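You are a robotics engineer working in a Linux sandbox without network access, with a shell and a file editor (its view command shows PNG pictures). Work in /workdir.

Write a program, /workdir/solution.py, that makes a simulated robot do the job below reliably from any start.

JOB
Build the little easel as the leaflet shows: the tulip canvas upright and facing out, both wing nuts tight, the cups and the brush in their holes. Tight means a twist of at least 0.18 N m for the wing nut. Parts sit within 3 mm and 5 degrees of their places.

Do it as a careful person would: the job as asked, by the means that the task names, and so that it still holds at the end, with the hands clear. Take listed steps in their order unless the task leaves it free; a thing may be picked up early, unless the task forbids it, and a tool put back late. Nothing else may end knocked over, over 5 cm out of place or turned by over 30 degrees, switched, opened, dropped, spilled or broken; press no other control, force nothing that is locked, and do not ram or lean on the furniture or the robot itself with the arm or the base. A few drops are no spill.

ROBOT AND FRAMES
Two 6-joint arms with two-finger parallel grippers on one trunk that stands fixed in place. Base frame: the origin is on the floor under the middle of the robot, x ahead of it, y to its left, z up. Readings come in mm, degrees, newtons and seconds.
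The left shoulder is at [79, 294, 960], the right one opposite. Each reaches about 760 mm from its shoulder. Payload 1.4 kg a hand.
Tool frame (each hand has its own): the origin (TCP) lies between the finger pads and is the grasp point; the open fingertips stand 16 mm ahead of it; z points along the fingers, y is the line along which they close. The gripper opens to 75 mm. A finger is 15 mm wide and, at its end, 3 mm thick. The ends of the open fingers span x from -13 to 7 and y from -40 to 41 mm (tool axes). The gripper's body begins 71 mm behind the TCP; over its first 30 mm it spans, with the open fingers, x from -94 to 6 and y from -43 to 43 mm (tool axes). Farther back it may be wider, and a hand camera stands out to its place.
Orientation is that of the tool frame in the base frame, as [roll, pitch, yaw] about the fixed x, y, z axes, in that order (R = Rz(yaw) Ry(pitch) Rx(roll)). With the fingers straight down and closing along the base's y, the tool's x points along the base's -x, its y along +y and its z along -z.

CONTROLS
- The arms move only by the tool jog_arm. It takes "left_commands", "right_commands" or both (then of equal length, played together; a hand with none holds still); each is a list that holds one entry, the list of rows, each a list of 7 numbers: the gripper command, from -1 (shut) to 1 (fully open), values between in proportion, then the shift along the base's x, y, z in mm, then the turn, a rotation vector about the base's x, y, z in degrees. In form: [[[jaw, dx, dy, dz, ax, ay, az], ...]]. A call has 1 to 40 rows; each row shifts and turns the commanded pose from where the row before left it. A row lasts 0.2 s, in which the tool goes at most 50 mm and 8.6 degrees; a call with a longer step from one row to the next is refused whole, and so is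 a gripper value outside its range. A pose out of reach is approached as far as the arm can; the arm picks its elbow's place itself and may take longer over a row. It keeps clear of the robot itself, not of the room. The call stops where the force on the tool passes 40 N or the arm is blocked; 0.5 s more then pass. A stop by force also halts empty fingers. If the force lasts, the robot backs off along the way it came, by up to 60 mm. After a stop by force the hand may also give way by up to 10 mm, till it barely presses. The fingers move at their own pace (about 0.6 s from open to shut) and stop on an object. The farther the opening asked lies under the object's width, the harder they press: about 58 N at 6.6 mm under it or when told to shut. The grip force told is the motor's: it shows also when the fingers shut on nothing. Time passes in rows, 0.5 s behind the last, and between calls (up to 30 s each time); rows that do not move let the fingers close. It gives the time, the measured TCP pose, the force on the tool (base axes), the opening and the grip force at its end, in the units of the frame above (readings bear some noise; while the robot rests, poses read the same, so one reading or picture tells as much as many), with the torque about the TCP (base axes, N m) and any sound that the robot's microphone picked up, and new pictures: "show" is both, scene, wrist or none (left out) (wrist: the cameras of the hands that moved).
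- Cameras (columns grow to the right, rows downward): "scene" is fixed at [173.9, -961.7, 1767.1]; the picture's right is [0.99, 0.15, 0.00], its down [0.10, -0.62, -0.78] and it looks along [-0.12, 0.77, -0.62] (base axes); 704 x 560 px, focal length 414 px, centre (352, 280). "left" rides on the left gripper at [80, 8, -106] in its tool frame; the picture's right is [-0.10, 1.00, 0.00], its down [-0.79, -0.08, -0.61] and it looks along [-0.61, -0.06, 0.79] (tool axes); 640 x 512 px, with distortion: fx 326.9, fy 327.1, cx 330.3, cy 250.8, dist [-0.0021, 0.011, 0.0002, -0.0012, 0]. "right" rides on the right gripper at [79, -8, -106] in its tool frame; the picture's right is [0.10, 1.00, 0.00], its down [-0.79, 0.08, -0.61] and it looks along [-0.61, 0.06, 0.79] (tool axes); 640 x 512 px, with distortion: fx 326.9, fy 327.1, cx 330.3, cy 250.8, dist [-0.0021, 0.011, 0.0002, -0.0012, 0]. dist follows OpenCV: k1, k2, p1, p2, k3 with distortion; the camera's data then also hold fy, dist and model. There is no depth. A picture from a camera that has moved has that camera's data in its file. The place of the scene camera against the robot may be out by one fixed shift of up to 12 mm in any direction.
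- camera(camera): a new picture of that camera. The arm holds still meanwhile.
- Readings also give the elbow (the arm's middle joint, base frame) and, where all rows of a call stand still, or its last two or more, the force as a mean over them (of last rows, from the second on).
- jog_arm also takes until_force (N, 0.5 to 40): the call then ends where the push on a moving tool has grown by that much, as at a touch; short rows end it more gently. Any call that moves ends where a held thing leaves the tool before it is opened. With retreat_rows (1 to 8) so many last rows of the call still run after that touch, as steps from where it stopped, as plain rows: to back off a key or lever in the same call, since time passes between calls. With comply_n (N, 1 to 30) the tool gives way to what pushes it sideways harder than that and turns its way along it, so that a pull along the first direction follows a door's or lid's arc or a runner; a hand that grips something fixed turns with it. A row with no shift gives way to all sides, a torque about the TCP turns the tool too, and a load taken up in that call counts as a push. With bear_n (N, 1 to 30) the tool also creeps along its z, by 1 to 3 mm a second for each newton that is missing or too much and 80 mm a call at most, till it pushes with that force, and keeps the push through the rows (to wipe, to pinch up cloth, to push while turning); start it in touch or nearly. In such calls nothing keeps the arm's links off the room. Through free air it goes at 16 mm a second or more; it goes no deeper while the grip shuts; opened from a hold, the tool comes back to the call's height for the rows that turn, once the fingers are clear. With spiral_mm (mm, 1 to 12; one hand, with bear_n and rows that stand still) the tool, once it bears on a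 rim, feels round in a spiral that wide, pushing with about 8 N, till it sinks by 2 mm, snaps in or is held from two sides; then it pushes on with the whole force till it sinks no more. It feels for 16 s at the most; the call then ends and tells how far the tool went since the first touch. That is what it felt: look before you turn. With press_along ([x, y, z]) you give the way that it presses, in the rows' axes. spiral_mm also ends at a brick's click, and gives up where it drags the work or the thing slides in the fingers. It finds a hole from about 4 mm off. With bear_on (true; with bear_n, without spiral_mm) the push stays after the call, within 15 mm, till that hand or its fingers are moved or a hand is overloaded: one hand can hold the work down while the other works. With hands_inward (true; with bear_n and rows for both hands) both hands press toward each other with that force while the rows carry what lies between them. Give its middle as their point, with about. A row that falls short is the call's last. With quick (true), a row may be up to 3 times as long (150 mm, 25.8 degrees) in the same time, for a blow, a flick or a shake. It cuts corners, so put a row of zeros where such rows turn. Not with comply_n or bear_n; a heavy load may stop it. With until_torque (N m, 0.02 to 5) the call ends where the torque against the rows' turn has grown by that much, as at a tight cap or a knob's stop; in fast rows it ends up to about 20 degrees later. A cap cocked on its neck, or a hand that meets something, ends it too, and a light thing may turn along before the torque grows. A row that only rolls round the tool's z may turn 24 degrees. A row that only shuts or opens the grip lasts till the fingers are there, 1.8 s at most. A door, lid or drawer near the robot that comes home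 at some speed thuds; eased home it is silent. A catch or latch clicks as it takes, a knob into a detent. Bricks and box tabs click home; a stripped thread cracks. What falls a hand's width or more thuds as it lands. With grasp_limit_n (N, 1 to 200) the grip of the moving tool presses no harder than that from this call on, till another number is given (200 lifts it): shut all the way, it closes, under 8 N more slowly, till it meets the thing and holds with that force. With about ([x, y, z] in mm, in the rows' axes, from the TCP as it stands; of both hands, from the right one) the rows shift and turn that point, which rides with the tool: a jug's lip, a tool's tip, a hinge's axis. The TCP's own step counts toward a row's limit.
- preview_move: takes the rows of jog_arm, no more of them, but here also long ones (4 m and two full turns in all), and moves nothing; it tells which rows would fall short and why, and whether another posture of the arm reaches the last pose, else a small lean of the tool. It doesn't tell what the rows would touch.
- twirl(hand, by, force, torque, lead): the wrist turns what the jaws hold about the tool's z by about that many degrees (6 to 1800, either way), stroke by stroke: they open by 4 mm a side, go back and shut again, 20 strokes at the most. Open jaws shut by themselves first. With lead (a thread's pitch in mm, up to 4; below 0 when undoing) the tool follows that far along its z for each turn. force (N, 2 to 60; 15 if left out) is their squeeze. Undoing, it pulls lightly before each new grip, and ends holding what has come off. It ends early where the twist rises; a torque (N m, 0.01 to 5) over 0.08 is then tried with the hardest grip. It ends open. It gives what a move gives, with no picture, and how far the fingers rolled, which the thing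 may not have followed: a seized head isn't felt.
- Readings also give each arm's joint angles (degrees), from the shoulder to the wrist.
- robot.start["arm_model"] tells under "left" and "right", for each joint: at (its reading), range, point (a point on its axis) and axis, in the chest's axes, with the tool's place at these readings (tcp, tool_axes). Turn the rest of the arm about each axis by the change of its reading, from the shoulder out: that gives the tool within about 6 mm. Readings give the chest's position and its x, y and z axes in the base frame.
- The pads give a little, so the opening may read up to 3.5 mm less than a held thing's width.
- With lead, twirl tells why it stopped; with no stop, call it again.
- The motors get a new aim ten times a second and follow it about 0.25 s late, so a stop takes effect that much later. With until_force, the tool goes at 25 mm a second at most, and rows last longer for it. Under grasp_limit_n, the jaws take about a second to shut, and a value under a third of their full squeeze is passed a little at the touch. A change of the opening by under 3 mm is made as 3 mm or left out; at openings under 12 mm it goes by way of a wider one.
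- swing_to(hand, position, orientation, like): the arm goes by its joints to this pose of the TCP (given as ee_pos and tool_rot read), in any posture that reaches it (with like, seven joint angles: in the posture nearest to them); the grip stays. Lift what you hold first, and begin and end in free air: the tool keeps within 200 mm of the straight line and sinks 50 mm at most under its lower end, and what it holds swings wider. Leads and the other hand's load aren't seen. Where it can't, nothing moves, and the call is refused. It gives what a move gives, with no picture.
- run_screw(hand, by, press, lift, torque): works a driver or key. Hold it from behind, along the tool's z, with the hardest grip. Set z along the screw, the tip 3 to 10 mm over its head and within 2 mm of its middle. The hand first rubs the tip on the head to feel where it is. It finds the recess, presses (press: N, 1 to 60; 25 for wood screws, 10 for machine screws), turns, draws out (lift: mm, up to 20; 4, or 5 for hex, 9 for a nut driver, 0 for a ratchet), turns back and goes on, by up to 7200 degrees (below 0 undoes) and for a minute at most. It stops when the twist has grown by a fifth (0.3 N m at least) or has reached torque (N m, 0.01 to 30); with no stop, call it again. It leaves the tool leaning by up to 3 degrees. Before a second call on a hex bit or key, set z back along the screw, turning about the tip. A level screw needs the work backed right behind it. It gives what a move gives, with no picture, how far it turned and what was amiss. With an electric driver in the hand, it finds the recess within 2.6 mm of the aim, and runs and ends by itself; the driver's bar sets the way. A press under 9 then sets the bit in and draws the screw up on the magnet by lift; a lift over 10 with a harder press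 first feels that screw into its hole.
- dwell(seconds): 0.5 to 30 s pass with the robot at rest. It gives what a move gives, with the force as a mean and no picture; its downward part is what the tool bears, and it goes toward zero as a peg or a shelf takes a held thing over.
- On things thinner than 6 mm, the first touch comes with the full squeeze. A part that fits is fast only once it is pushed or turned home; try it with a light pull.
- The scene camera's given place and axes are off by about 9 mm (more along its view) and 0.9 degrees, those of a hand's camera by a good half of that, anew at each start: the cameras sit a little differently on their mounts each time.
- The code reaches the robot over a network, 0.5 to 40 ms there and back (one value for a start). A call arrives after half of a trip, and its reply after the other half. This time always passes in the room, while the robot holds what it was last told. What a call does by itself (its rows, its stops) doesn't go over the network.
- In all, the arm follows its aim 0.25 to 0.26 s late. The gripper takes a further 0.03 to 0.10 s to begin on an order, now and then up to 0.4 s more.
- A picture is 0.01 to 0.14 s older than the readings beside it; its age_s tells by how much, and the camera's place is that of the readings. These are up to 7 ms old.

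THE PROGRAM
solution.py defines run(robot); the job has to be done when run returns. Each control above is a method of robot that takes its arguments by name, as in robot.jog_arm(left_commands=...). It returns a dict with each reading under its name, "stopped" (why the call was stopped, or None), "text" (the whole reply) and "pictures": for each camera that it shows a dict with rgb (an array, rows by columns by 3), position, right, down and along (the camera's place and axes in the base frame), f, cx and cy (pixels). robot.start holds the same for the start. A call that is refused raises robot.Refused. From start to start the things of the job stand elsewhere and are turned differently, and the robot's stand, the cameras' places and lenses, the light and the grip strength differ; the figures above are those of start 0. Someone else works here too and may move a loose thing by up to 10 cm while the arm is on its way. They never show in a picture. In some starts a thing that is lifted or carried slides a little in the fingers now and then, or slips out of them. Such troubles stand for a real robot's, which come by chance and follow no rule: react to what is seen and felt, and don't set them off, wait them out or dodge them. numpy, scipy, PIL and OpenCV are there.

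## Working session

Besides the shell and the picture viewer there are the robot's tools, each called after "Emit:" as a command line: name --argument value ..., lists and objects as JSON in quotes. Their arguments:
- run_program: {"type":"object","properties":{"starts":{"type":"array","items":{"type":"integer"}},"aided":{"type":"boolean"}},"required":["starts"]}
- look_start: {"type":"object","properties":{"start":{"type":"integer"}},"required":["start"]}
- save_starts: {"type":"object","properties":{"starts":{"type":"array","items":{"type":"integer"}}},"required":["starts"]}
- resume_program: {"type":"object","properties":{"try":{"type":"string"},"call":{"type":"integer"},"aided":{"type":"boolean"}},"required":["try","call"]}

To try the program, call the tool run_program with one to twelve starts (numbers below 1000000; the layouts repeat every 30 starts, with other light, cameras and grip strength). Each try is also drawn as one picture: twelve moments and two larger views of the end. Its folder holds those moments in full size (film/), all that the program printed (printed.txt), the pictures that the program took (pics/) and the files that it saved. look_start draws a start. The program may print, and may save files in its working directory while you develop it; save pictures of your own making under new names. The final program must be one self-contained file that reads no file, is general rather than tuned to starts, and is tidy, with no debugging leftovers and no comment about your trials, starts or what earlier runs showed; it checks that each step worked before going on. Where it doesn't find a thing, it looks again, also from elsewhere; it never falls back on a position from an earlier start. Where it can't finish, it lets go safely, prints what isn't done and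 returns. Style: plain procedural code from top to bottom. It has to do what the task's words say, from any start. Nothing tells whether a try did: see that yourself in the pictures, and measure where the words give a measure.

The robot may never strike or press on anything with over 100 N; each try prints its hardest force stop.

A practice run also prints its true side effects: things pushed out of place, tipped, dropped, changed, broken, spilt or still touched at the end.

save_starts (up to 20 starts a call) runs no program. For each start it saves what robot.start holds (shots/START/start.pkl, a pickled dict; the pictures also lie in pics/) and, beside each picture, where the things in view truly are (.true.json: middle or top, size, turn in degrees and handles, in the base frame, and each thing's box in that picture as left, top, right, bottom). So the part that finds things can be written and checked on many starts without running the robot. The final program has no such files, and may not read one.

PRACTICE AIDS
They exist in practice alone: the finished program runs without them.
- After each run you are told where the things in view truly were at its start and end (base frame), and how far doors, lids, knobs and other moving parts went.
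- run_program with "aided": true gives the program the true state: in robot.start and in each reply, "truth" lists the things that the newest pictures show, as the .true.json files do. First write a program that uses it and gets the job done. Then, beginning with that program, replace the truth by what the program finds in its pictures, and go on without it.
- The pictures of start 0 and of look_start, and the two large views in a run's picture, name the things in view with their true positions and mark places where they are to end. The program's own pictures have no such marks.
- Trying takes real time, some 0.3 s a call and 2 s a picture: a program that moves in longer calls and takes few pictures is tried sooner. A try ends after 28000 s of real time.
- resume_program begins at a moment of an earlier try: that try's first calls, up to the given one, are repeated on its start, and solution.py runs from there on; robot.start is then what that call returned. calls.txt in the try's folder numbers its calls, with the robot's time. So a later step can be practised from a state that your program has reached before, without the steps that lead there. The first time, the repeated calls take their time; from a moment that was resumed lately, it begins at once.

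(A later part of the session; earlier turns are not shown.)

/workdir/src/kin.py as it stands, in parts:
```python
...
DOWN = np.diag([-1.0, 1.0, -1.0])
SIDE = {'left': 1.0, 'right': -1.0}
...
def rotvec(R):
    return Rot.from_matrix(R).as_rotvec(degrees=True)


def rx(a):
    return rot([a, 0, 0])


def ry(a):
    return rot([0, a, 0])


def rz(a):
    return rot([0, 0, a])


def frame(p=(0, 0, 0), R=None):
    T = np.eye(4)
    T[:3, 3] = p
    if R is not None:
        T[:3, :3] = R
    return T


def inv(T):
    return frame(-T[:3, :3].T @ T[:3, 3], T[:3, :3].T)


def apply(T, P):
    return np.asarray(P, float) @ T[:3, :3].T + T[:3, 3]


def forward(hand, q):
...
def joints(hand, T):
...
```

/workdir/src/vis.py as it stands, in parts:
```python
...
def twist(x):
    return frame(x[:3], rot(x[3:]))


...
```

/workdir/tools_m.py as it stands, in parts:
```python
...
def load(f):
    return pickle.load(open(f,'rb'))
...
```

```bash
cd /workdir && cat src/vis.py src/models.py
```

```text
def unit(v):
    v = np.asarray(v, float)
    return v / (np.linalg.norm(v, axis=-1, keepdims=True) + 1e-12)


def solid(points):
    """A convex body: its corners and its bounding planes."""
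    points = np.asarray(points, float)
    hull = ConvexHull(points)
    return {'corners': points[hull.vertices], 'planes': np.unique(hull.equations.round(4), axis=0)}


def outline(corners, closed=True):
    corners = np.asarray(corners, float)
    count = len(corners) if closed else len(corners) - 1
    return {'lines': [(corners[i], corners[(i + 1) % len(corners)]) for i in range(count)]}


def window(x0, x1, y0, y1, z):
    return outline([(x0, y0, z), (x1, y0, z), (x1, y1, z), (x0, y1, z)])


def block(x0, x1, y0, y1, z0, z1):
    posts = [(np.array([x, y, z0], float), np.array([x, y, z1], float)) for x in (x0, x1) for y in (y0, y1)]
    return {'solids': [solid([p for post in posts for p in post])],
            'lines': window(x0, x1, y0, y1, z0)['lines'] + window(x0, x1, y0, y1, z1)['lines'] + posts}


def circle(centre, axis, radius, count):
    u = unit(np.cross(axis, [0.6, 0.8, 0] if abs(axis[2]) > 0.5 else [0, 0, 1]))
    v = np.cross(unit(axis), u)
    a = np.arange(count)[:, None] * 2 * np.pi / count
    return np.asarray(centre, float) + radius * (np.cos(a) * u + np.sin(a) * v), np.cos(a) * v - np.sin(a) * u


def ring(centre, radius, axis=(0, 0, 1)):
    return {'rings': [(centre, axis, radius)]}


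def rod(a, b, radius, ends=(0, 1)):
    a, b = np.asarray(a, float), np.asarray(b, float)
    axis = unit(b - a)
    return {'solids': [solid(np.vstack([circle(c, axis, radius, 14)[0] for c in (a, b)]))],
            'rings': [((a, b)[i], axis, radius) for i in ends], 'rods': [(a, b, radius)]}


def shape(step, *pieces):
    """Joins pieces into a model and samples its edges every step mm."""
    model = {key: [x for piece in pieces for x in piece.get(key, [])] for key in ('solids', 'lines', 'rings', 'rods')}
    points, tangents, ids = [], [], []
    for a, b in model['lines']:
        length = np.linalg.norm(b - a)
        margin = min(1.5, 0.3 * length)
        t = np.linspace(margin, length - margin, int(np.clip(length / step, 4, 30)))[:, None]
        points.append(a + t * unit(b - a))
        tangents.append(unit(b - a) + 0 * t)
    for centre, axis, radius in model['rings']:
        p, t = circle(centre, axis, radius, int(np.clip(6.3 * radius / step, 16, 48)))
        points.append(p)
        tangents.append(t)
    model['ids'] = np.concatenate([np.full(len(p), i) for i, p in enumerate(points)])
    model.update(points=np.vstack(points), tangents=np.vstack(tangents), step=step)
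    return model


def hidden(points, eye, solids, margin):
    """Which points a solid (grown by margin) hides from the eye; all in the solids' frame."""
    out = np.zeros(len(points), bool)
    for body in solids:
        n, d = body['planes'][:, :3], body['planes'][:, 3] - margin
        start = eye @ n.T + d
        rate = (points - eye) @ n.T
        rate[np.abs(rate) < 1e-9] = 1e-9
        t = -start / rate
        enter = np.where(rate < 0, t, 0).max(1)
        leave = np.where(rate > 0, t, 1).min(1)
        out |= np.maximum(enter, 0) < np.minimum(leave, 1)
    return out


def project(view, P):
    x, y = P[..., 0] / np.maximum(P[..., 2], 1), P[..., 1] / np.maximum(P[..., 2], 1)
    k1, k2, p1, p2, k3 = view['dist']
    r2 = np.minimum(x * x + y * y, 3)
    g = 1 + r2 * (k1 + r2 * (k2 + r2 * k3))
    return np.stack([view['cx'] + view['fx'] * (x * g + 2 * p1 * x * y + p2 * (r2 + 2 * x * x)),
                     view['cy'] + view['fy'] * (y * g + 2 * p2 * x * y + p1 * (r2 + 2 * y * y))], -1)


def sample(image, uv):
    flat = uv.reshape(-1, 2).astype(np.float32)
    size = len(flat)
    flat = np.vstack([flat, np.zeros((-size % 1000, 2), np.float32)]).reshape(-1, 1000, 2)
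    out = cv2.remap(image, flat, None, cv2.INTER_LINEAR, borderMode=cv2.BORDER_REPLICATE)
    return out.reshape(-1, *image.shape[2:])[:size].reshape(*uv.shape[:-1], *image.shape[2:])


def make_view(picture):
    rgb = np.asarray(picture['rgb'], np.float32)
    smooth = cv2.GaussianBlur(rgb, (0, 0), 0.7)
    light = (smooth / 255) ** GAMMA
    level = cv2.GaussianBlur(light.mean(2), (0, 0), 2.5)[..., None] + 0.16 ** GAMMA
    gx = cv2.Scharr(light, -1, 1, 0) / 32 / level / GAMMA
    gy = cv2.Scharr(light, -1, 0, 1) / 32 / level / GAMMA
    return {'rgb': smooth, 'gx': gx, 'gy': gy, 'fx': picture['f'], 'fy': picture.get('fy', picture['f']),
            'cx': picture['cx'], 'cy': picture['cy'], 'dist': picture.get('dist', np.zeros(5)),
            'blocked': np.zeros(rgb.shape[:2], np.uint8)}


def contour(view, model, C, others=()):
    """The model's visible edge points and tangents (model frame) for its pose C in the camera's frame."""
    eye = inv(C)[:3, 3]
    points, tangents, ids = [model['points']], [model['tangents']], [model['ids']]
    for k, (a, b, radius) in enumerate(model['rods']):
        axis, length = unit(b - a), np.linalg.norm(b - a)
        away = (eye - a) - axis * ((eye - a) @ axis)
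        c = min(radius / (np.linalg.norm(away) + 1e-9), 1)
        t = np.linspace(1, length - 1, int(np.clip(length / model['step'], 5, 30)))[:, None]
        for sign in (-1, 1):
            points.append(a + t * axis + radius * (c * unit(away) + sign * np.sqrt(1 - c * c) * np.cross(axis, unit(away))))
            tangents.append(axis + 0 * t)
            ids.append(np.full(len(t), 1000 + 2 * k + (sign > 0)))
    points, tangents, ids = np.vstack(points), np.vstack(tangents), np.concatenate(ids)
    P = apply(C, points)
    uv = project(view, P)
    height, width = view['blocked'].shape
    keep = (P[:, 2] > 20) & (uv > 4).all(1) & (uv < [width - 5, height - 5]).all(1)
    keep &= np.linalg.norm(np.cross(tangents, unit(points - eye)), axis=1) > 0.2
    keep[keep] = ~hidden(points[keep], eye, model['solids'], -0.15)
    for other, D in others:
        back = inv(D)
        keep[keep] = ~hidden(apply(back, P[keep]), back[:3, 3], other['solids'], -0.15)
    keep[keep] = view['blocked'][uv[keep, 1].astype(int), uv[keep, 0].astype(int)] == 0
    return points[keep], tangents[keep], ids[keep]


def image_edges(view, C, points, tangents):
    uv = project(view, apply(C, points))
    along = unit(project(view, apply(C, points + 0.2 * tangents)) - uv)
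    return uv, np.stack([-along[:, 1], along[:, 0]], 1)


def strength(view, uv, normal):
    gx, gy = sample(view['gx'], uv), sample(view['gy'], uv)
    nx, ny = normal[..., :1], normal[..., 1:]
    across = np.sqrt(((gx * nx + gy * ny) ** 2).mean(-1))
    along = np.sqrt(((gy * nx - gx * ny) ** 2).mean(-1))
    return across, along


def find_edges(view, uv, normal, reach):
    """For each point the offsets (px) and weights of the picture's edges along its normal."""
    s = np.arange(-reach - 1, reach + 1.01, 1.0)
    across, along = strength(view, uv[:, None] + s[:, None] * normal[:, None], normal[:, None])
    a, b, c = across[:, :-2], across[:, 1:-1], across[:, 2:]
    peak = (b > a) & (b >= c) & (b > 1.5 * along[:, 1:-1])
    offsets = s[1:-1] + np.clip(0.5 * (a - c) / np.minimum(a - 2 * b + c, -1e-9), -0.5, 0.5)
    return offsets, peak * np.clip((b - 0.012) / 0.07, 0, 1)


def slope(view, C, points, normal):
    """How the points' offsets along their normals change with a shift (mm) and turn (deg) in the model's frame."""
    P = apply(C, points)
    gx, gy = view['fx'] * normal[:, 0] / P[:, 2], view['fy'] * normal[:, 1] / P[:, 2]
    g = np.stack([gx, gy, -(gx * P[:, 0] + gy * P[:, 1]) / P[:, 2]], 1) @ C[:3, :3]
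    return np.hstack([g, np.radians(np.cross(points, g))])


def twist(x):
    return frame(x[:3], rot(x[3:]))


def untwist(T):
    return np.concatenate([T[:3, 3], rotvec(T[:3, :3])])


def best_shift(view, model, C, reach, others=()):
    """Moves the model across the picture by up to reach px to where its edges find most support."""
    points, tangents, _ = contour(view, model, C, others)
    if len(points) < 8:
        return C
    pick = slice(None, None, max(1, len(points) // 150))
    uv, normal = image_edges(view, C, points[pick], tangents[pick])
    s = np.arange(-reach, reach + 0.1, 1.5)
    shifts = np.stack(np.meshgrid(s, s), -1).reshape(-1, 2)
    across, along = strength(view, uv + shifts[:, None], normal)
    score = np.clip(across - along, 0, 0.1).mean(1) * (1 - 0.15 * (shifts ** 2).sum(1) / reach ** 2)
    du, dv = shifts[score.argmax()]
    middle = apply(C, points.mean(0))
    goal = middle + np.array([du / view['fx'], dv / view['fy'], 0]) * middle[2]
    axis = np.cross(unit(middle), unit(goal))
    return frame(R=rot(np.degrees(axis))) @ C


def fit(view, model, C, spread, others=(), widths=(4, 2.5, 1.5, 1, 0.8), prior=None):
    """Fits the model's pose in the camera's frame to the picture's edges; spread is the prior's (mm, deg)."""
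    prior = C if prior is None else prior
    hold = np.diag(1 / np.square(spread)) if np.ndim(spread) == 1 else spread
    result = {'C': C, 'support': 0.0, 'count': 0, 'info': np.zeros((6, 6))}
    for width in widths:
        points, tangents, ids = contour(view, model, C, others)
        if len(points) < 8:
            return result
        uv, normal = image_edges(view, C, points, tangents)
        offsets, weights = find_edges(view, uv, normal, int(2.5 * width + 1))
        J = slope(view, C, points, normal)
        away = untwist(inv(prior) @ C)
        x = np.zeros(6)
        for _ in range(4):
            w = weights * np.exp(-0.5 * ((offsets - (J @ x)[:, None]) / width) ** 2)
            total = w.sum(1)
            goal = (w * offsets).sum(1) / (total + 1e-9)
            trust = total / (total + 0.3)
            info = (J * trust[:, None]).T @ J / 2.0
            x = np.linalg.solve(info + hold, J.T @ (trust * goal) / 2.0 - hold @ away)
        C = C @ twist(x)
    near = (np.minimum(2 * weights, 1) * (np.abs(offsets - (J @ x)[:, None]) < 1.3)).max(1)
    return {'C': C, 'support': near.mean(), 'count': len(points), 'info': info,
            'ids': ids, 'miss': goal - J @ x, 'trust': trust, 'J': J, 'points': points}


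def cover(view, model, C, grow=0, mask=None):
    """The picture's pixels that the model's bodies cover."""
    mask = np.zeros(view['blocked'].shape, np.uint8) if mask is None else mask
    own = np.zeros_like(mask)
    for body in model['solids']:
        P = apply(C, body['corners'])
        if P[:, 2].min() > 5:
            uv = np.clip(project(view, P), -2000, 2500)
            cv2.fillConvexPoly(own, cv2.convexHull(np.round(uv * 4).astype(np.int32)), 1, shift=2)
    if grow:
        kernel = cv2.getStructuringElement(cv2.MORPH_ELLIPSE, (2 * abs(grow) + 1,) * 2)
        own = cv2.dilate(own, kernel) if grow > 0 else cv2.erode(own, kernel)
    return mask | own


def fit_views(items, C, spread, widths=(3, 2, 1.5, 1, 0.8)):
    """Fits one pose to several (view, model) pairs."""
    prior, hold = C, np.diag(1 / np.square(spread))
    for width in widths:
        results = [fit(view, model, C, spread, widths=(width,)) for view, model in items]
        info = sum(r['info'] for r in results)
        pull = sum((r['info'] + hold) @ untwist(inv(C) @ r['C']) for r in results)
        C = C @ twist(np.linalg.solve(info + hold, pull - hold @ untwist(inv(prior) @ C)))
    return C, np.mean([r['support'] for r in results])


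def find_mount(hand, views):
    """Where the hand's camera truly sits, from the fingers' outline at several openings."""
    C = inv(mount(hand))
    across, deep = np.arange(-11, 11.1, 1.0), np.arange(-21, 21.1, 1.5)
    shifts = np.stack(np.meshgrid(across, across, deep), -1).reshape(-1, 3)
    items = [(view, finger_edges(hand, view['opening'])) for view in views]
    score = 0
    for view, model in items:
        points, tangents = model['points'][::4], model['tangents'][::4]
        normal = image_edges(view, C, points, tangents)[1]
        a, b = strength(view, project(view, apply(C, points) + shifts[:, None]), normal)
        score = score + np.clip(a - b, 0, 0.15).mean(1)
    C, support = fit_views(items, frame(shifts[score.argmax()]) @ C, [3, 3, 3, 0.5, 0.5, 0.5])
    return inv(C), support


def mount(hand):
    """The hand camera's nominal pose in the tool frame."""
    s = SIDE[hand]
    along, right = unit([-0.6096, -0.0598 * s, 0.7905]), unit([-0.0977 * s, 0.9952, 0])
    right = unit(right - along * (right @ along))
    return frame([80, 8 * s, -106], np.array([right, np.cross(along, right), along]).T)


def finger_edges(hand, opening):
    """The fingers' outline as the hand's own camera sees it."""
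    both = [[(5.4, 3.14, 14), (5.4, 7.55, -11), (5.6, 22.75, -48)], [(5.5, 0.3, 15.3), (6, 2.7, 15.3)],
            [(1.5, 0, 15.3), (-5, 0, 16.15), (-13.7, 0, 7), (-19.9, 0.1, 0), (-30.1, 0.85, -11), (-39.9, 1.5, -22)]]
    one = [[(-39.9, 1.5, -22), (-51.4, 2.2, -35)], [(3.5, 24.93, -61.6), (-14.5, 24.8, -61.7)]]
    other = [[(3.55, 24.8, -54), (3.3, 24.95, -70)], [(5, -29, -62.85), (5, -8, -62.85)]]
    return shape(2.5, *[outline((np.array(line) + [0, opening / 2, 0]) * [1, s * SIDE[hand], 1], False)
                        for s, lines in ((-1, both + one), (1, both + other)) for line in lines])


@functools.lru_cache(200)
def gripper(opening):
    """The hand as convex bodies in the tool frame."""
    levels = [(16, -5, 3), (-11, -30, 7.6), (-35, -51.5, 17.5), (-48, -66, 23), (-62, -94, 25), (-76, -94, 25)]
    solids = []
    for s in (-1, 1):
        for pair in zip(levels, levels[1:]):
            solids.append(solid([(x, s * (opening / 2 + y), z) for z, back, thick in pair for x in (back, 5.6) for y in (0, thick)]))
    solids += block(-94, 6, -44, 44, -100, -62.5)['solids'] + block(-90, -12, -32, 32, -200, -100)['solids']
    return {'solids': solids}


POSTS = (-55.0, 55.0)
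BASE = shape(4, block(-125, 125, -80, 80, -23, 0), *[window(x - 6.25, x + 6.25, 28.75, 41.25, 0) for x in POSTS],
             ring((-45, -50, 0), 17.5), ring((45, -50, 0), 17.5), ring((103, -48, 0), 5.55))
UPRIGHT = shape(2, block(-5.7, 5.7, -5.8, 5.8, -18, 0), block(-7.7, 7.7, -23.7, 23.7, 0.2, 7.6), block(-7.8, 7.8, -7.8, 7.8, 0.2, 159.9),
                rod((0, 0, 160), (0, 0, 183), 2.7, ()), ring((0, -7.85, 22), 3.7, (0, 1, 0)), ring((0, 7.85, 22), 3.7, (0, 1, 0)))
PEG = shape(1.2, block(-6.8, 6.8, -21.9, 0, -6.8, 6.8), rod((0, 0, 0), (0, 20, 0), 2.8, (1,)))
LEDGE = shape(3, block(-94.9, 94.9, -12, 15.1, 0.3, 25.8), block(-94.9, 94.9, -35.6, -25.4, 0.3, 25.8),
              {'solids': block(-94.9, 94.9, -35, 15, 0.3, 13)['solids']}, window(-94.9, 94.9, -25.4, -12, 13),
              *[window(x - 8.55, x + 8.55, -8.55, 8.55, 25.8) for x in POSTS])
CLAMP = shape(3, block(-71.9, 71.9, -42.6, 13.5, 0.3, 11.8), *[window(x - 8.7, x + 8.7, -8.7, 8.7, 11.8) for x in POSTS])
CROSSBAR = shape(3, block(-71.9, 71.9, -10.9, 10.9, 0.5, 11.8), *[ring((x, 0, 11.8), 3.64) for x in POSTS])
```

```bash
cd /workdir && cat dev.py tools_m.py src/t1.py; ls tmp runs; cat tmp/k1.py | head -60; cat shots/0/pics/000_scene.true.json | head -c 3000
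```

```text
import sys,os,glob
os.chdir('/workdir')
for f in ('kin','vis','models'):
    if os.path.exists(f'src/{f}.py'): exec(compile(open(f'src/{f}.py').read(),f'src/{f}.py','exec'))
from tools_m import *
np.set_printoptions(precision=2,suppress=True,linewidth=180)
def campose(p): return frame(p['position'],Rot.from_matrix(np.array([p['right'],p['down'],p['along']]).T).as_matrix())
def draw(view,items,scale=3,crop=None,pad=15,flip=True):
    im=view['rgb'][:,:,::-1].astype(np.uint8); uvs=[]
    for model,C,*o in items:
        pts,_,_=contour(view,model,C,*o); uvs.append(project(view,apply(C,pts)))
    if crop is None:
        a=np.vstack(uvs); crop=(max(0,int(a[:,0].min()-pad)),max(0,int(a[:,1].min()-pad)),int(a[:,0].max()+pad),int(a[:,1].max()+pad))
    im=im[crop[1]:crop[3],crop[0]:crop[2]]
    if scale>50: scale=scale/max(im.shape[:2])
    im=cv2.resize(im,None,fx=scale,fy=scale,interpolation=cv2.INTER_CUBIC)
    for k,uv in enumerate(uvs):
        for u,v in (uv-crop[:2]+0.5)*scale-0.5: cv2.circle(im,(int(u*8),int(v*8)),8,((255,255,0),(255,0,255),(0,255,0),(0,0,255))[k%4],-1,cv2.LINE_AA,3)
    return np.ascontiguousarray(im[::-1,::-1]) if flip else im
def rectify(view,C,x0,x1,y0,y1,z,s=6,grid=10):
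    g=np.stack(np.meshgrid(x0+(np.arange((x1-x0)*s))/s,y1-np.arange((y1-y0)*s)/s,[z]),-1)[:,:,0]
    im=sample(view['rgb'],project(view,apply(C,g)))[:,:,::-1].astype(np.uint8).copy(); ov=im.copy()
    for x in range(int(np.ceil(x0/grid))*grid,x1,grid):
        cv2.line(ov,((x-x0)*s,0),((x-x0)*s,9999),(255,255,255),1); cv2.putText(im,str(x),((x-x0)*s+1,10),0,0.35,(255,255,0),1)
    for y in range(int(np.ceil(y0/grid))*grid,y1,grid):
        cv2.line(ov,(0,(y1-y)*s),(9999,(y1-y)*s),(255,255,255),1); cv2.putText(im,str(y),(0,(y1-y)*s-1),0,0.35,(255,255,0),1)
    return cv2.addWeighted(im,0.75,ov,0.25,0)
import cv2, numpy as np, sys
def montage(files, out, cols=3, rot=False, scale=1.0, crop=None):
    ims=[]
    for f in files:
        im=cv2.imread(f) if isinstance(f,str) else f
        if crop: im=im[crop[1]:crop[3],crop[0]:crop[2]]
        if rot: im=im[::-1,::-1]
        im=cv2.resize(im,None,fx=scale,fy=scale,interpolation=cv2.INTER_CUBIC if scale>1 else cv2.INTER_AREA)
        if isinstance(f,str): cv2.putText(im,f.split('/')[-1][:-4],(3,14),0,0.5,(0,255,255),1)
        ims.append(im)
    h=max(i.shape[0] for i in ims); w=max(i.shape[1] for i in ims)
    rows=(len(ims)+cols-1)//cols
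    M=np.zeros((rows*h,cols*w,3),np.uint8)
    for k,im in enumerate(ims): M[k//cols*h:k//cols*h+im.shape[0],k%cols*w:k%cols*w+im.shape[1]]=im
    cv2.imwrite(out,M)
import pickle, glob
def load(f):
    return pickle.load(open(f,'rb'))
def bgr(f):
    d=load(f); im=np.ascontiguousarray(d['pic']['rgb'][:,:,::-1]); return im
def pk(files,out,cols=3,scale=1.0,crop=None,rot=True):
    ims=[]
    for f in files:
        im=bgr(f)
        if crop: im=im[crop[1]:crop[3],crop[0]:crop[2]]
        if rot: im=im[::-1,::-1]
        im=cv2.resize(im,None,fx=scale,fy=scale,interpolation=cv2.INTER_CUBIC if scale>1 else cv2.INTER_AREA)
        cv2.putText(im,f.split('/')[-1][:-4],(3,14),0,0.5,(0,255,255),1); ims.append(im)
    montage(ims,out,cols)
def run(robot):
    begin(robot)
    b=[t for t in robot.start['truth'] if t['name']=='easel base'][0]
    c=np.array(b['centre'])+[0,0,13]
    pickle.dump(robot.start['truth'],open('truth.pk','wb'))
    rng=np.random.default_rng(int(c[0]))
    for h in SIDE: travel(h,frame([220,SIDE[h]*420,960],DOWN))
    for h in SIDE:
        for jaw in (1,0.35,-0.2,-0.65):
            jog(h,[[jaw,0,0,0,0,0,0]]*4); snap(h,'jaw')
        n=0
        while n<14:
            R=rz(rng.uniform(-110,110)-SIDE[h]*35)@ry(-rng.uniform(-5,60))@rx(rng.uniform(-15,15))@DOWN
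            T=frame(c+[rng.uniform(-40,20),rng.uniform(-50,50),0]-R@[rng.uniform(-10,30),0,rng.uniform(60,220)],R)
            cam=apply(T,[85,0,-106])
            if joints(h,T)[1]<5 or T[2,3]<(905 if abs(T[1,3]-c[1])>90 else 830) or cam[2]<900 or T[0,3]<220 or T[0,3]>c[0]+20: continue
            if pose(h)[2,3]<900: jog(h,[[1,0,0,20,0,0,0]]*3)
            if T[2,3]<900: travel(h,frame(T[:3,3]+[0,0,50],R))
            travel(h,T); jog(h,[[1,0,0,0,0,0,0]]); snap(h,'cal'); n+=1
        travel(h,frame([220,SIDE[h]*420,960],DOWN))
runs:
003_start1
004_start2
005_start2
006_start2
007_start2
008_start2
009_start0
009_start11
009_start12
009_start15
009_start3
009_start7

tmp:
a.png
b.png
c.png
cal.pk
f1.py
f2.py
f3.py
f4.py
k1.py
m1.py
m2.py
m3.py
m4.py
metro.py
mounts.pk
rect.py
exec(open('/workdir/dev.py').read())
import time
out={}
for k in (0,3,7,11,12,15):
  dd=f'runs/009_start{k}'; b=[t for t in load(dd+'/truth.pk') if t['name']=='easel base'][0]
  for h in SIDE:
    def V(d):
        v=make_view(d['pic']); v['opening']=d[h+'_opening']; return v
    ds=[load(f) for f in sorted(glob.glob(dd+'/*jaw.pkl'))]
    t=time.time(); X,sup=find_mount(h,[V(d) for d in ds if d['cam']==h][:3]); print(k,h,untwist(inv(mount(h))@X),round(sup,2),round(time.time()-t,1))
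    rows=[]; corr=np.zeros(6)
    for f in sorted(glob.glob(dd+'/*cal.pkl')):
        d=load(f)
        if d['cam']!=h: continue
        tb=[t for t in d['truth'] if t['name']=='easel base']
        if not tb: continue
        W=frame(np.array(tb[0]['centre'])+[0,0,13],rz(tb[0]['yaw']))
        v=V(d); v['blocked']=cover(v,gripper(75),inv(X),4)
        T=frame(d[h+'_ee_pos'], Rot.from_euler('xyz', d[h+'_tool_rot'], degrees=True).as_matrix())
        best=None
        for tr in range(8):
            C=inv(T@twist(np.r_[0,0,0,np.random.randn(3)*3*(tr>0)])@X)@W
            C=best_shift(v,BASE,C,45); r=fit(v,BASE,C,[30,30,30,8,8,8],widths=(8,6,4,2.5,1.5,1,.8))
            if best is None or r['support']>best['support']: best=r
            if best['support']>.93: break
        if best['support']>.85 and best['count']>120: rows.append(dict(T=T,C=best['C'],info=best['info'],W=W,f=f,force=d[h+'_force']))
    out[k,h]=(X,rows); print(len(rows))
pickle.dump(out,open('tmp/cal.pk','wb'))
{"time_s": 0.0, "things": [{"name": "easel base", "centre": [482.0, 7.0, 753.0], "size": [250.0, 160.0, 26.0], "yaw": -89.0, "tilt": 0, "foot_top_z": [740.0, 766.0], "box": [467, 315, 526, 382]}, {"name": "canvas ledge", "centre": [475.0, -245.0, 753.0], "size": [190.0, 51.0, 26.0], "yaw": -88.0, "tilt": 0, "foot_top_z": [740.0, 766.0], "box": [488, 408, 515, 448]}, {"name": "tulip canvas", "centre": [575.0, 260.0, 790.0], "size": [150.0, 12.0, 90.0], "yaw": -90.0, "tilt": 0, "foot_top_z": [745.0, 835.0], "box": [507, 269, 522, 314]}, {"name": "canvas clamp", "centre": [490.0, 239.0, 746.0], "size": [144.0, 56.0, 12.0], "yaw": 73.0, "tilt": 0, "foot_top_z": [740.0, 752.0], "box": [476, 287, 500, 317]}, {"name": "easel crossbar", "centre": [344.0, -123.0, 746.0], "size": [144.0, 22.0, 12.0], "yaw": -68.0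, "tilt": 0, "foot_top_z": [740.0, 752.0], "box": [438, 355, 453, 382]}, {"name": "red paintbrush", "centre": [565.0, -180.0, 809.0], "size": [10.0, 10.0, 130.0], "yaw": -90.0, "tilt": 0, "foot_top_z": [744.0, 874.0], "box": [528, 371, 541, 396]}, {"name": "easel upright", "centre": [405.0, 288.0, 748.0], "size": [16.0, 48.0, 201.0], "yaw": 90.0, "tilt": 90, "foot_top_z": [740.0, 756.0], "box": [458, 274, 472, 309]}, {"name": "ledge peg", "centre": [503.0, 370.0, 747.0], "size": [14.0, 42.0, 14.0], "yaw": 92.0, "tilt": 0, "foot_top_z": [740.0, 754.0], "box": [483, 277, 494, 282]}, {"name": "washer", "centre": [565.0, -235.0, 757.0], "size": [20.0, 20.0, 2.0], "yaw": -90.0, "tilt": 0, "foot_top_z": [756.0, 758.0], "box": [528, 410, 536, 417]}, {"name": "dipper cup", "centre": [622.0, 44.0, 761.0], "size": [33.0, 33.0, 42.0], "yaw": -170.0, "tilt": 0, "foot_top_z": [740.0, 782.0], "box": [529, 333, 543, 349]}, {"name": "easel upright", "centre": [333.0, 310.0, 748.0], "size": [16.0, 48.0, 201.0], "yaw": 87.0, "tilt": 90, "foot_top_z": [740.0, 756.0], "box": [437, 269, 451, 303]}, {"name": "ledge peg", "centre": [616.0, -47.0, 747.0], "size": [14.0, 42.0, 14.0], "yaw": 160.0, "tilt": 0, "foot_top_z": [740.0, 754.0], "box": [535, 359, 542, 371]}, {"name": "washer", "centre": [565.0, -280.0, 757.0], "size": [20.0, 20.0, 2.0], "yaw": -90.0, "tilt": 0, "foot_top_z": [756.0, 758.0], "box": [531, 424, 539, 431]}, {"name": "dipper cup", "centre": [301.0, -260.0, 761.0], "size": [33.0, 33.0, 42.0], "yaw": 176.0, "tilt": 0, "foot_top_z": [740.0, 782.0]}, {"name": "wing nut", "centre": [303.0, 11.0, 748.0], "size": [30.0, 14.0, 16.0], "yaw": 142.0, "tilt": 0, "foot_top_z": [740.0, 756.0]}, {"name": "wing nut", "centre": [633.0, -249.0, 748.0], "size": [30.0, 14.0, 16.0], "yaw": -74.0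, "tilt": 0, "foot_top_z": [740.0, 756.0], "box": [554, 417, 562, 428]}]}
```

View /workdir/start0/pics/000_scene.png

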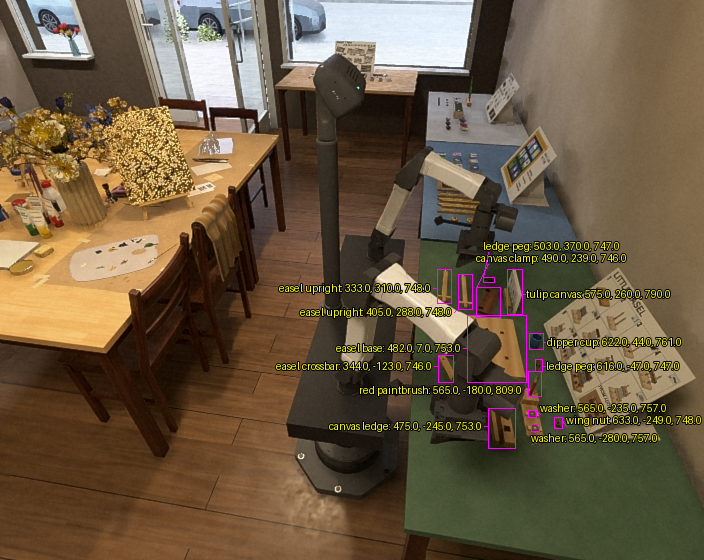

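```bash
cd /workdir && cat > tmp/k2.py <<'EOF'
exec(open('/workdir/dev.py').read())
from scipy.optimize import least_squares
cal=load('tmp/cal.pk')
def chain(hand,q):
    s=SIDE[hand]; ax=[];pt=[]
    R=np.eye(3); p=np.array([60,300*s,960.]); ax.append(np.array([0,0,-s])); pt.append(p)
    R=rz(-s*q[0]); p=p+R@[20,0,0]; ax.append(R[:,1]); pt.append(p)
    R=R@ry(q[1]); p=p+R@[0,0,264]; ax.append(R[:,1]); pt.append(p)
    R=R@ry(q[2]-90); p=p+R@[245,0,60]; ax.append(R[:,1]); pt.append(p)
    R=R@ry(q[3]-90); p=p+R@[0,0,-74]; ax.append(s*R[:,0]); pt.append(p)
    R=R@rx(s*(q[4]-90)); ax.append(s*R[:,2]); pt.append(p)
    R=R@rz(s*q[5]); T=frame(p+R@[-44,0,-166.3],R@DOWN)
    return np.array(ax),np.array(pt),T
def torque(hand,q):
    ax,pt,T=chain(hand,q)
    cs=[(pt[1]+pt[2])/2,(pt[2]+pt[3])/2,(pt[3]+pt[4])/2,apply(T,[-40,0,-100])]
    ms=[1.4,1.0,0.45,0.9]; first=[1,2,3,5]
    tau=np.zeros(6)
    for c,m,f in zip(cs,ms,first):
        for j in range(f+1): tau[j]+=ax[j]@np.cross((c-pt[j])/1000,[0,0,-9.81*m])
    return tau
for mode in ('off','off+flex','off+flex+mount','off+flex+play'):
  print(mode)
  for (k,h),(X,rows) in cal.items():
    qs=[joints(h,r['T'])[0] for r in rows]; taus=[torque(h,q) for q in qs]
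    Ws=[r['W'] for r in rows]
    def res(x,out=False):
        rr=[];ee=[]
        for r,q,tau in zip(rows,qs,taus):
            dq=x[:6].copy()
            if 'flex' in mode: dq+=x[6:12]*tau
            if 'play' in mode: dq+=x[21:27]*np.tanh(tau/0.1)
            XX=X@twist(x[15:21]) if 'mount' in mode else X
            W=r['W']@frame([x[12],x[13],0],rz(x[14]))
            T=forward(h,q+dq)
            Tt=W@inv(r['C'])@inv(XX)
            e=np.r_[Tt[:3,3]-T[:3,3],rotvec(Tt[:3,:3]@T[:3,:3].T)]
            ee.append(e); rr.append(e/[1,1,1,.25,.25,.25])
        if out: return np.array(ee)
        return np.r_[np.concatenate(rr),x[:6]/5,x[6:12]/3,x[12:15]/[.4,.4,.4],x[15:21]/[1,1,1,.5,.5,.5],x[21:27]/1]
    s=least_squares(res,np.zeros(27),loss='soft_l1'); e=res(s.x,True)
    print(k,h[0],len(rows),'rms',e.std(0).round(1),'off',s.x[:6].round(1),'flex',s.x[7:12].round(2), s.x[15:21].round(1) if 'mount' in mode else s.x[22:27].round(1) if 'play' in mode else '')
EOF
python3 tmp/k2.py
```

```text
off
0 l 14 rms [1.  0.8 0.9 0.1 0.  0.1] off [-0.4  1.2 -1.4  2.9 -0.2 -3.4] flex [-0. -0. -0.  0.  0.] 
0 r 14 rms [0.8 1.  0.8 0.1 0.1 0.1] off [-0.5  0.8 -1.   1.6 -0.8 -2.4] flex [ 0. -0. -0. -0. -0.] 
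3 l 14 rms [0.6 1.3 1.1 0.1 0.1 0.1] off [-0.6  0.9 -0.6  2.1  0.6  2.4] flex [ 0.  0.  0.  0. -0.] 
3 r 14 rms [1.1 1.  0.8 0.1 0.1 0.2] off [ 0.2  0.1 -0.1  0.9  1.7  2.5] flex [-0. -0. -0. -0.  0.] 
7 l 14 rms [0.9 0.9 1.5 0.1 0.1 0.2] off [-1.1  1.1 -0.9  2.9 -1.  -0.4] flex [-0. -0.  0.  0. -0.] 
7 r 14 rms [0.7 1.  1.2 0.1 0.1 0.2] off [-1.1  1.  -0.9  2.2 -1.7 -3.6] flex [ 0.  0.  0. -0. -0.] 
11 l 14 rms [0.5 0.7 1.1 0.1 0.1 0.1] off [-0.  -0.5  0.5 -1.2  0.4  1.7] flex [ 0. -0. -0.  0.  0.] 
11 r 14 rms [1.3 0.9 1.8 0.1 0.1 0.2] off [ 0.4 -0.8  1.5 -1.9  0.9  1.5] flex [-0. -0.  0.  0. -0.] 
12 l 13 rms [0.6 0.8 1.1 0.1 0.1 0.1] off [ 0.2 -0.3  0.4 -0.3  0.6  0.4] flex [-0. -0.  0.  0.  0.] 
12 r 14 rms [1.2 1.2 1.4 0.1 0.1 0.2] off [-0.4  1.9 -2.2  3.1  0.6 -3.1] flex [ 0. -0.  0.  0.  0.] 
15 l 13 rms [1.3 1.  1.1 0.1 0.2 0.1] off [-0.   0.   0.2  2.   1.4  4.3] flex [-0. -0.  0. -0. -0.] 
15 r 13 rms [0.9 0.9 0.9 0.1 0.  0.1] off [ 0.9  0.3 -0.2  0.1  2.5 -3.3] flex [ 0.  0. -0.  0. -0.] 
off+flex
0 l 14 rms [0.9 0.9 0.8 0.1 0.1 0.1] off [-0.6  2.2 -3.   3.  -0.2 -3.4] flex [-0.06  0.18  0.48 -0.51  0.18] 
0 r 14 rms [0.5 0.8 0.7 0.1 0.1 0.1] off [-0.5  1.  -1.9  1.5 -0.8 -2.4] flex [-0.01  0.15  0.53  0.2  -0.24] 
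3 l 14 rms [0.5 1.1 0.9 0.2 0.1 0.1] off [-0.7  1.3 -0.4  1.9  0.6  2.3] flex [-0.04 -0.08  0.6  -0.4  -0.43] 
3 r 14 rms [0.8 1.  0.8 0.1 0.1 0.2] off [ 0.1 -0.1 -0.6  0.8  1.7  2.5] flex [0.03 0.1  0.46 0.04 0.21] 
7 l 14 rms [0.8 1.  1.3 0.1 0.1 0.2] off [-1.2  2.  -3.6  3.  -1.1 -0.4] flex [-0.05  0.42  0.21 -0.3   0.38] 
7 r 14 rms [0.6 1.  1.  0.1 0.1 0.2] off [-1.1  1.7 -0.7  2.1 -1.7 -3.6] flex [-0.05 -0.11  0.34 -0.17  0.08] 
11 l 14 rms [0.5 0.6 0.4 0.1 0.1 0.1] off [ 0.3 -2.3  2.1 -1.5  0.4  2.1] flex [ 0.15 -0.17  0.95  0.88  0.32] 
11 r 14 rms [1.  0.8 1.2 0.2 0.1 0.2] off [ 0.4 -2.   0.4 -2.   0.9  1.6] flex [0.12 0.23 0.49 0.59 0.47] 
12 l 13 rms [0.4 0.6 0.7 0.1 0.2 0.1] off [ 0.2 -0.8  1.2 -0.5  0.6  0.3] flex [ 0.06 -0.17  0.65  0.51 -0.21] 
12 r 14 rms [0.8 1.1 1.1 0.2 0.1 0.2] off [-0.5  3.1  1.4  2.7  0.5 -3.3] flex [-0.12 -0.77  1.27 -0.91 -0.26] 
15 l 13 rms [0.8 1.  1.  0.1 0.2 0.1] off [-0.2  1.1 -3.5  2.1  1.4  4.5] flex [-0.06  0.61  0.2   0.03 -0.33] 
15 r 13 rms [0.8 0.8 0.8 0.1 0.1 0.1] off [ 0.9  0.4  1.2 -0.2  2.5 -3.3] flex [-0.01 -0.3   0.55 -0.11 -0.03] 
off+flex+mount
0 l 14 rms [0.9 0.8 0.8 0.1 0.1 0.1] off [-0.6  2.3 -3.3  3.  -0.2 -3.5] flex [-0.06  0.24  0.36 -0.81  0.23] [ 0.2  0.3 -0.   0.1  0.  -0.1]
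0 r 14 rms [0.4 0.7 0.6 0.1 0.1 0.1] off [-0.5  1.1 -2.2  1.5 -0.8 -2.4] flex [-0.01  0.19  0.47 -0.11 -0.21] [-0.  -0.  -0.7  0.  -0.  -0. ]
3 l 14 rms [0.5 1.1 0.9 0.2 0.1 0.1] off [-0.7  1.3 -0.2  2.   0.6  2.2] flex [-0.04 -0.12  0.52 -0.46 -0.41] [ 0.  -0.3 -0.   0.  -0.  -0.1]
3 r 14 rms [0.7 0.9 0.8 0.1 0.1 0.2] off [ 0.1  0.1 -0.4  0.8  1.7  2.5] flex [ 0.02  0.04  0.38 -0.18  0.23] [ 0.1 -0.2 -1.1 -0.1  0.  -0. ]
7 l 14 rms [0.8 0.8 1.4 0.1 0.1 0.2] off [-1.2  2.1 -4.5  3.  -1.  -0.9] flex [-0.06  0.58  0.14 -0.51  0.37] [ 0.6  0.4  0.4  0.1  0.1 -0.3]
7 r 14 rms [0.5 1.  1.  0.1 0.1 0.2] off [-1.2  1.8 -0.6  2.1 -1.8 -3.5] flex [-0.06 -0.13  0.27 -0.38  0.09] [ 0.1  0.2 -0.5  0.   0.  -0.1]
11 l 14 rms [0.4 0.5 0.5 0.1 0.1 0.1] off [ 0.3 -2.2  2.  -1.5  0.4  2. ] flex [ 0.15 -0.15  0.86  0.67  0.35] [-0.  -0.1 -0.5  0.   0.  -0. ]
11 r 14 rms [0.9 0.6 1.1 0.1 0.1 0.2] off [ 0.4 -1.6  0.6 -2.   0.8  1.7] flex [0.11 0.16 0.43 0.45 0.47] [ 0.2 -0.  -1.4 -0.2 -0.  -0.1]
12 l 13 rms [0.3 0.4 0.6 0.1 0.1 0.1] off [ 0.1 -0.7  1.4 -0.5  0.5  0.5] flex [ 0.06 -0.23  0.71  0.39 -0.2 ] [-0.2 -0.5 -0.7 -0.1  0.   0.2]
12 r 14 rms [0.7 1.  1.2 0.2 0.1 0.2] off [-0.5  3.1  1.8  2.8  0.5 -3.2] flex [-0.13 -0.86  1.26 -0.89 -0.22] [ 0.2 -0.4  0.7  0.1  0.1 -0.1]
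15 l 13 rms [0.6 1.1 0.9 0.1 0.2 0.1] off [-0.2  1.2 -3.4  2.2  1.4  4.4] flex [-0.06  0.58  0.23  0.03 -0.3 ] [ 0.  -0.4 -0.1 -0.  -0.  -0.1]
15 r 13 rms [0.8 0.7 0.8 0.1 0.1 0.1] off [ 0.9  0.4  1.3 -0.1  2.5 -3.1] flex [-0.01 -0.32  0.51 -0.32 -0.01] [ 0.1 -0.3 -0.2  0.  -0.  -0.1]
off+flex+play
0 l 14 rms [0.9 0.9 0.8 0.1 0.1 0.1] off [-0.6  2.2 -2.9  2.9 -0.2 -3.4] flex [-0.06  0.18  0.48 -0.12  0.13] [ 0.1 -0.1  0.1 -0.1  0.1]
0 r 14 rms [0.5 0.8 0.6 0.1 0.1 0.1] off [-0.5  0.9 -1.9  1.5 -0.8 -2.4] flex [-0.01  0.16  0.55  0.07 -0.17] [ 0.  -0.1 -0.   0.  -0.2]
3 l 14 rms [0.5 1.  0.9 0.1 0.1 0.1] off [-0.7  1.3 -0.3  1.8  0.6  2.4] flex [-0.04 -0.1   0.59 -1.3  -0.33] [ 0.  -0.   0.1  0.2 -0.4]
3 r 14 rms [0.8 1.  0.8 0.1 0.1 0.2] off [ 0.1 -0.1 -0.5  0.8  1.7  2.5] flex [ 0.03  0.09  0.45 -0.05  0.15] [-0.  -0.   0.   0.   0.2]
7 l 14 rms [0.8 1.  1.3 0.1 0.1 0.2] off [-1.2  1.9 -3.6  2.9 -1.1 -0.5] flex [-0.05  0.45  0.13  0.54  0.28] [ 0.1 -0.1  0.2 -0.2  0.3]
7 r 14 rms [0.5 1.  1.  0.1 0.1 0.2] off [-1.1  1.6 -0.6  2.1 -1.7 -3.6] flex [-0.05 -0.12  0.34 -0.9   0.06] [ 0.1 -0.   0.1  0.2  0.1]
11 l 14 rms [0.5 0.7 0.4 0.1 0.1 0.1] off [ 0.3 -2.2  2.1 -1.5  0.4  2.1] flex [ 0.15 -0.19  0.85 -0.12  0.19] [-0.1  0.1  0.   0.2  0.2]
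11 r 14 rms [1.  0.8 1.1 0.1 0.1 0.2] off [ 0.4 -1.9  0.3 -2.   0.9  1.6] flex [ 0.13  0.25  0.48 -0.73  0.39] [-0.1  0.  -0.   0.3  0.5]
12 l 13 rms [0.4 0.6 0.7 0.1 0.2 0.1] off [ 0.2 -0.8  1.2 -0.4  0.5  0.4] flex [ 0.06 -0.18  0.75 -0.18 -0.15] [-0.   0.  -0.1  0.1 -0.2]
12 r 14 rms [0.8 1.  1.1 0.2 0.1 0.2] off [-0.5  3.   1.3  2.7  0.5 -3.3] flex [-0.12 -0.77  1.33 -0.89 -0.19] [ 0.1  0.  -0.1 -0.  -0.2]
15 l 13 rms [0.7 1.1 0.9 0.1 0.2 0.1] off [-0.2  1.2 -3.1  2.1  1.4  4.5] flex [-0.07  0.54 -0.04  0.23 -0.22] [ 0.  -0.1  0.1 -0.  -0.2]
15 r 13 rms [0.8 0.8 0.8 0.1 0.1 0.1] off [ 0.9  0.4  1.2 -0.2  2.5 -3.3] flex [-0.01 -0.3   0.55 -0.04 -0.03] [ 0.  0.  0. -0. -0.]
```

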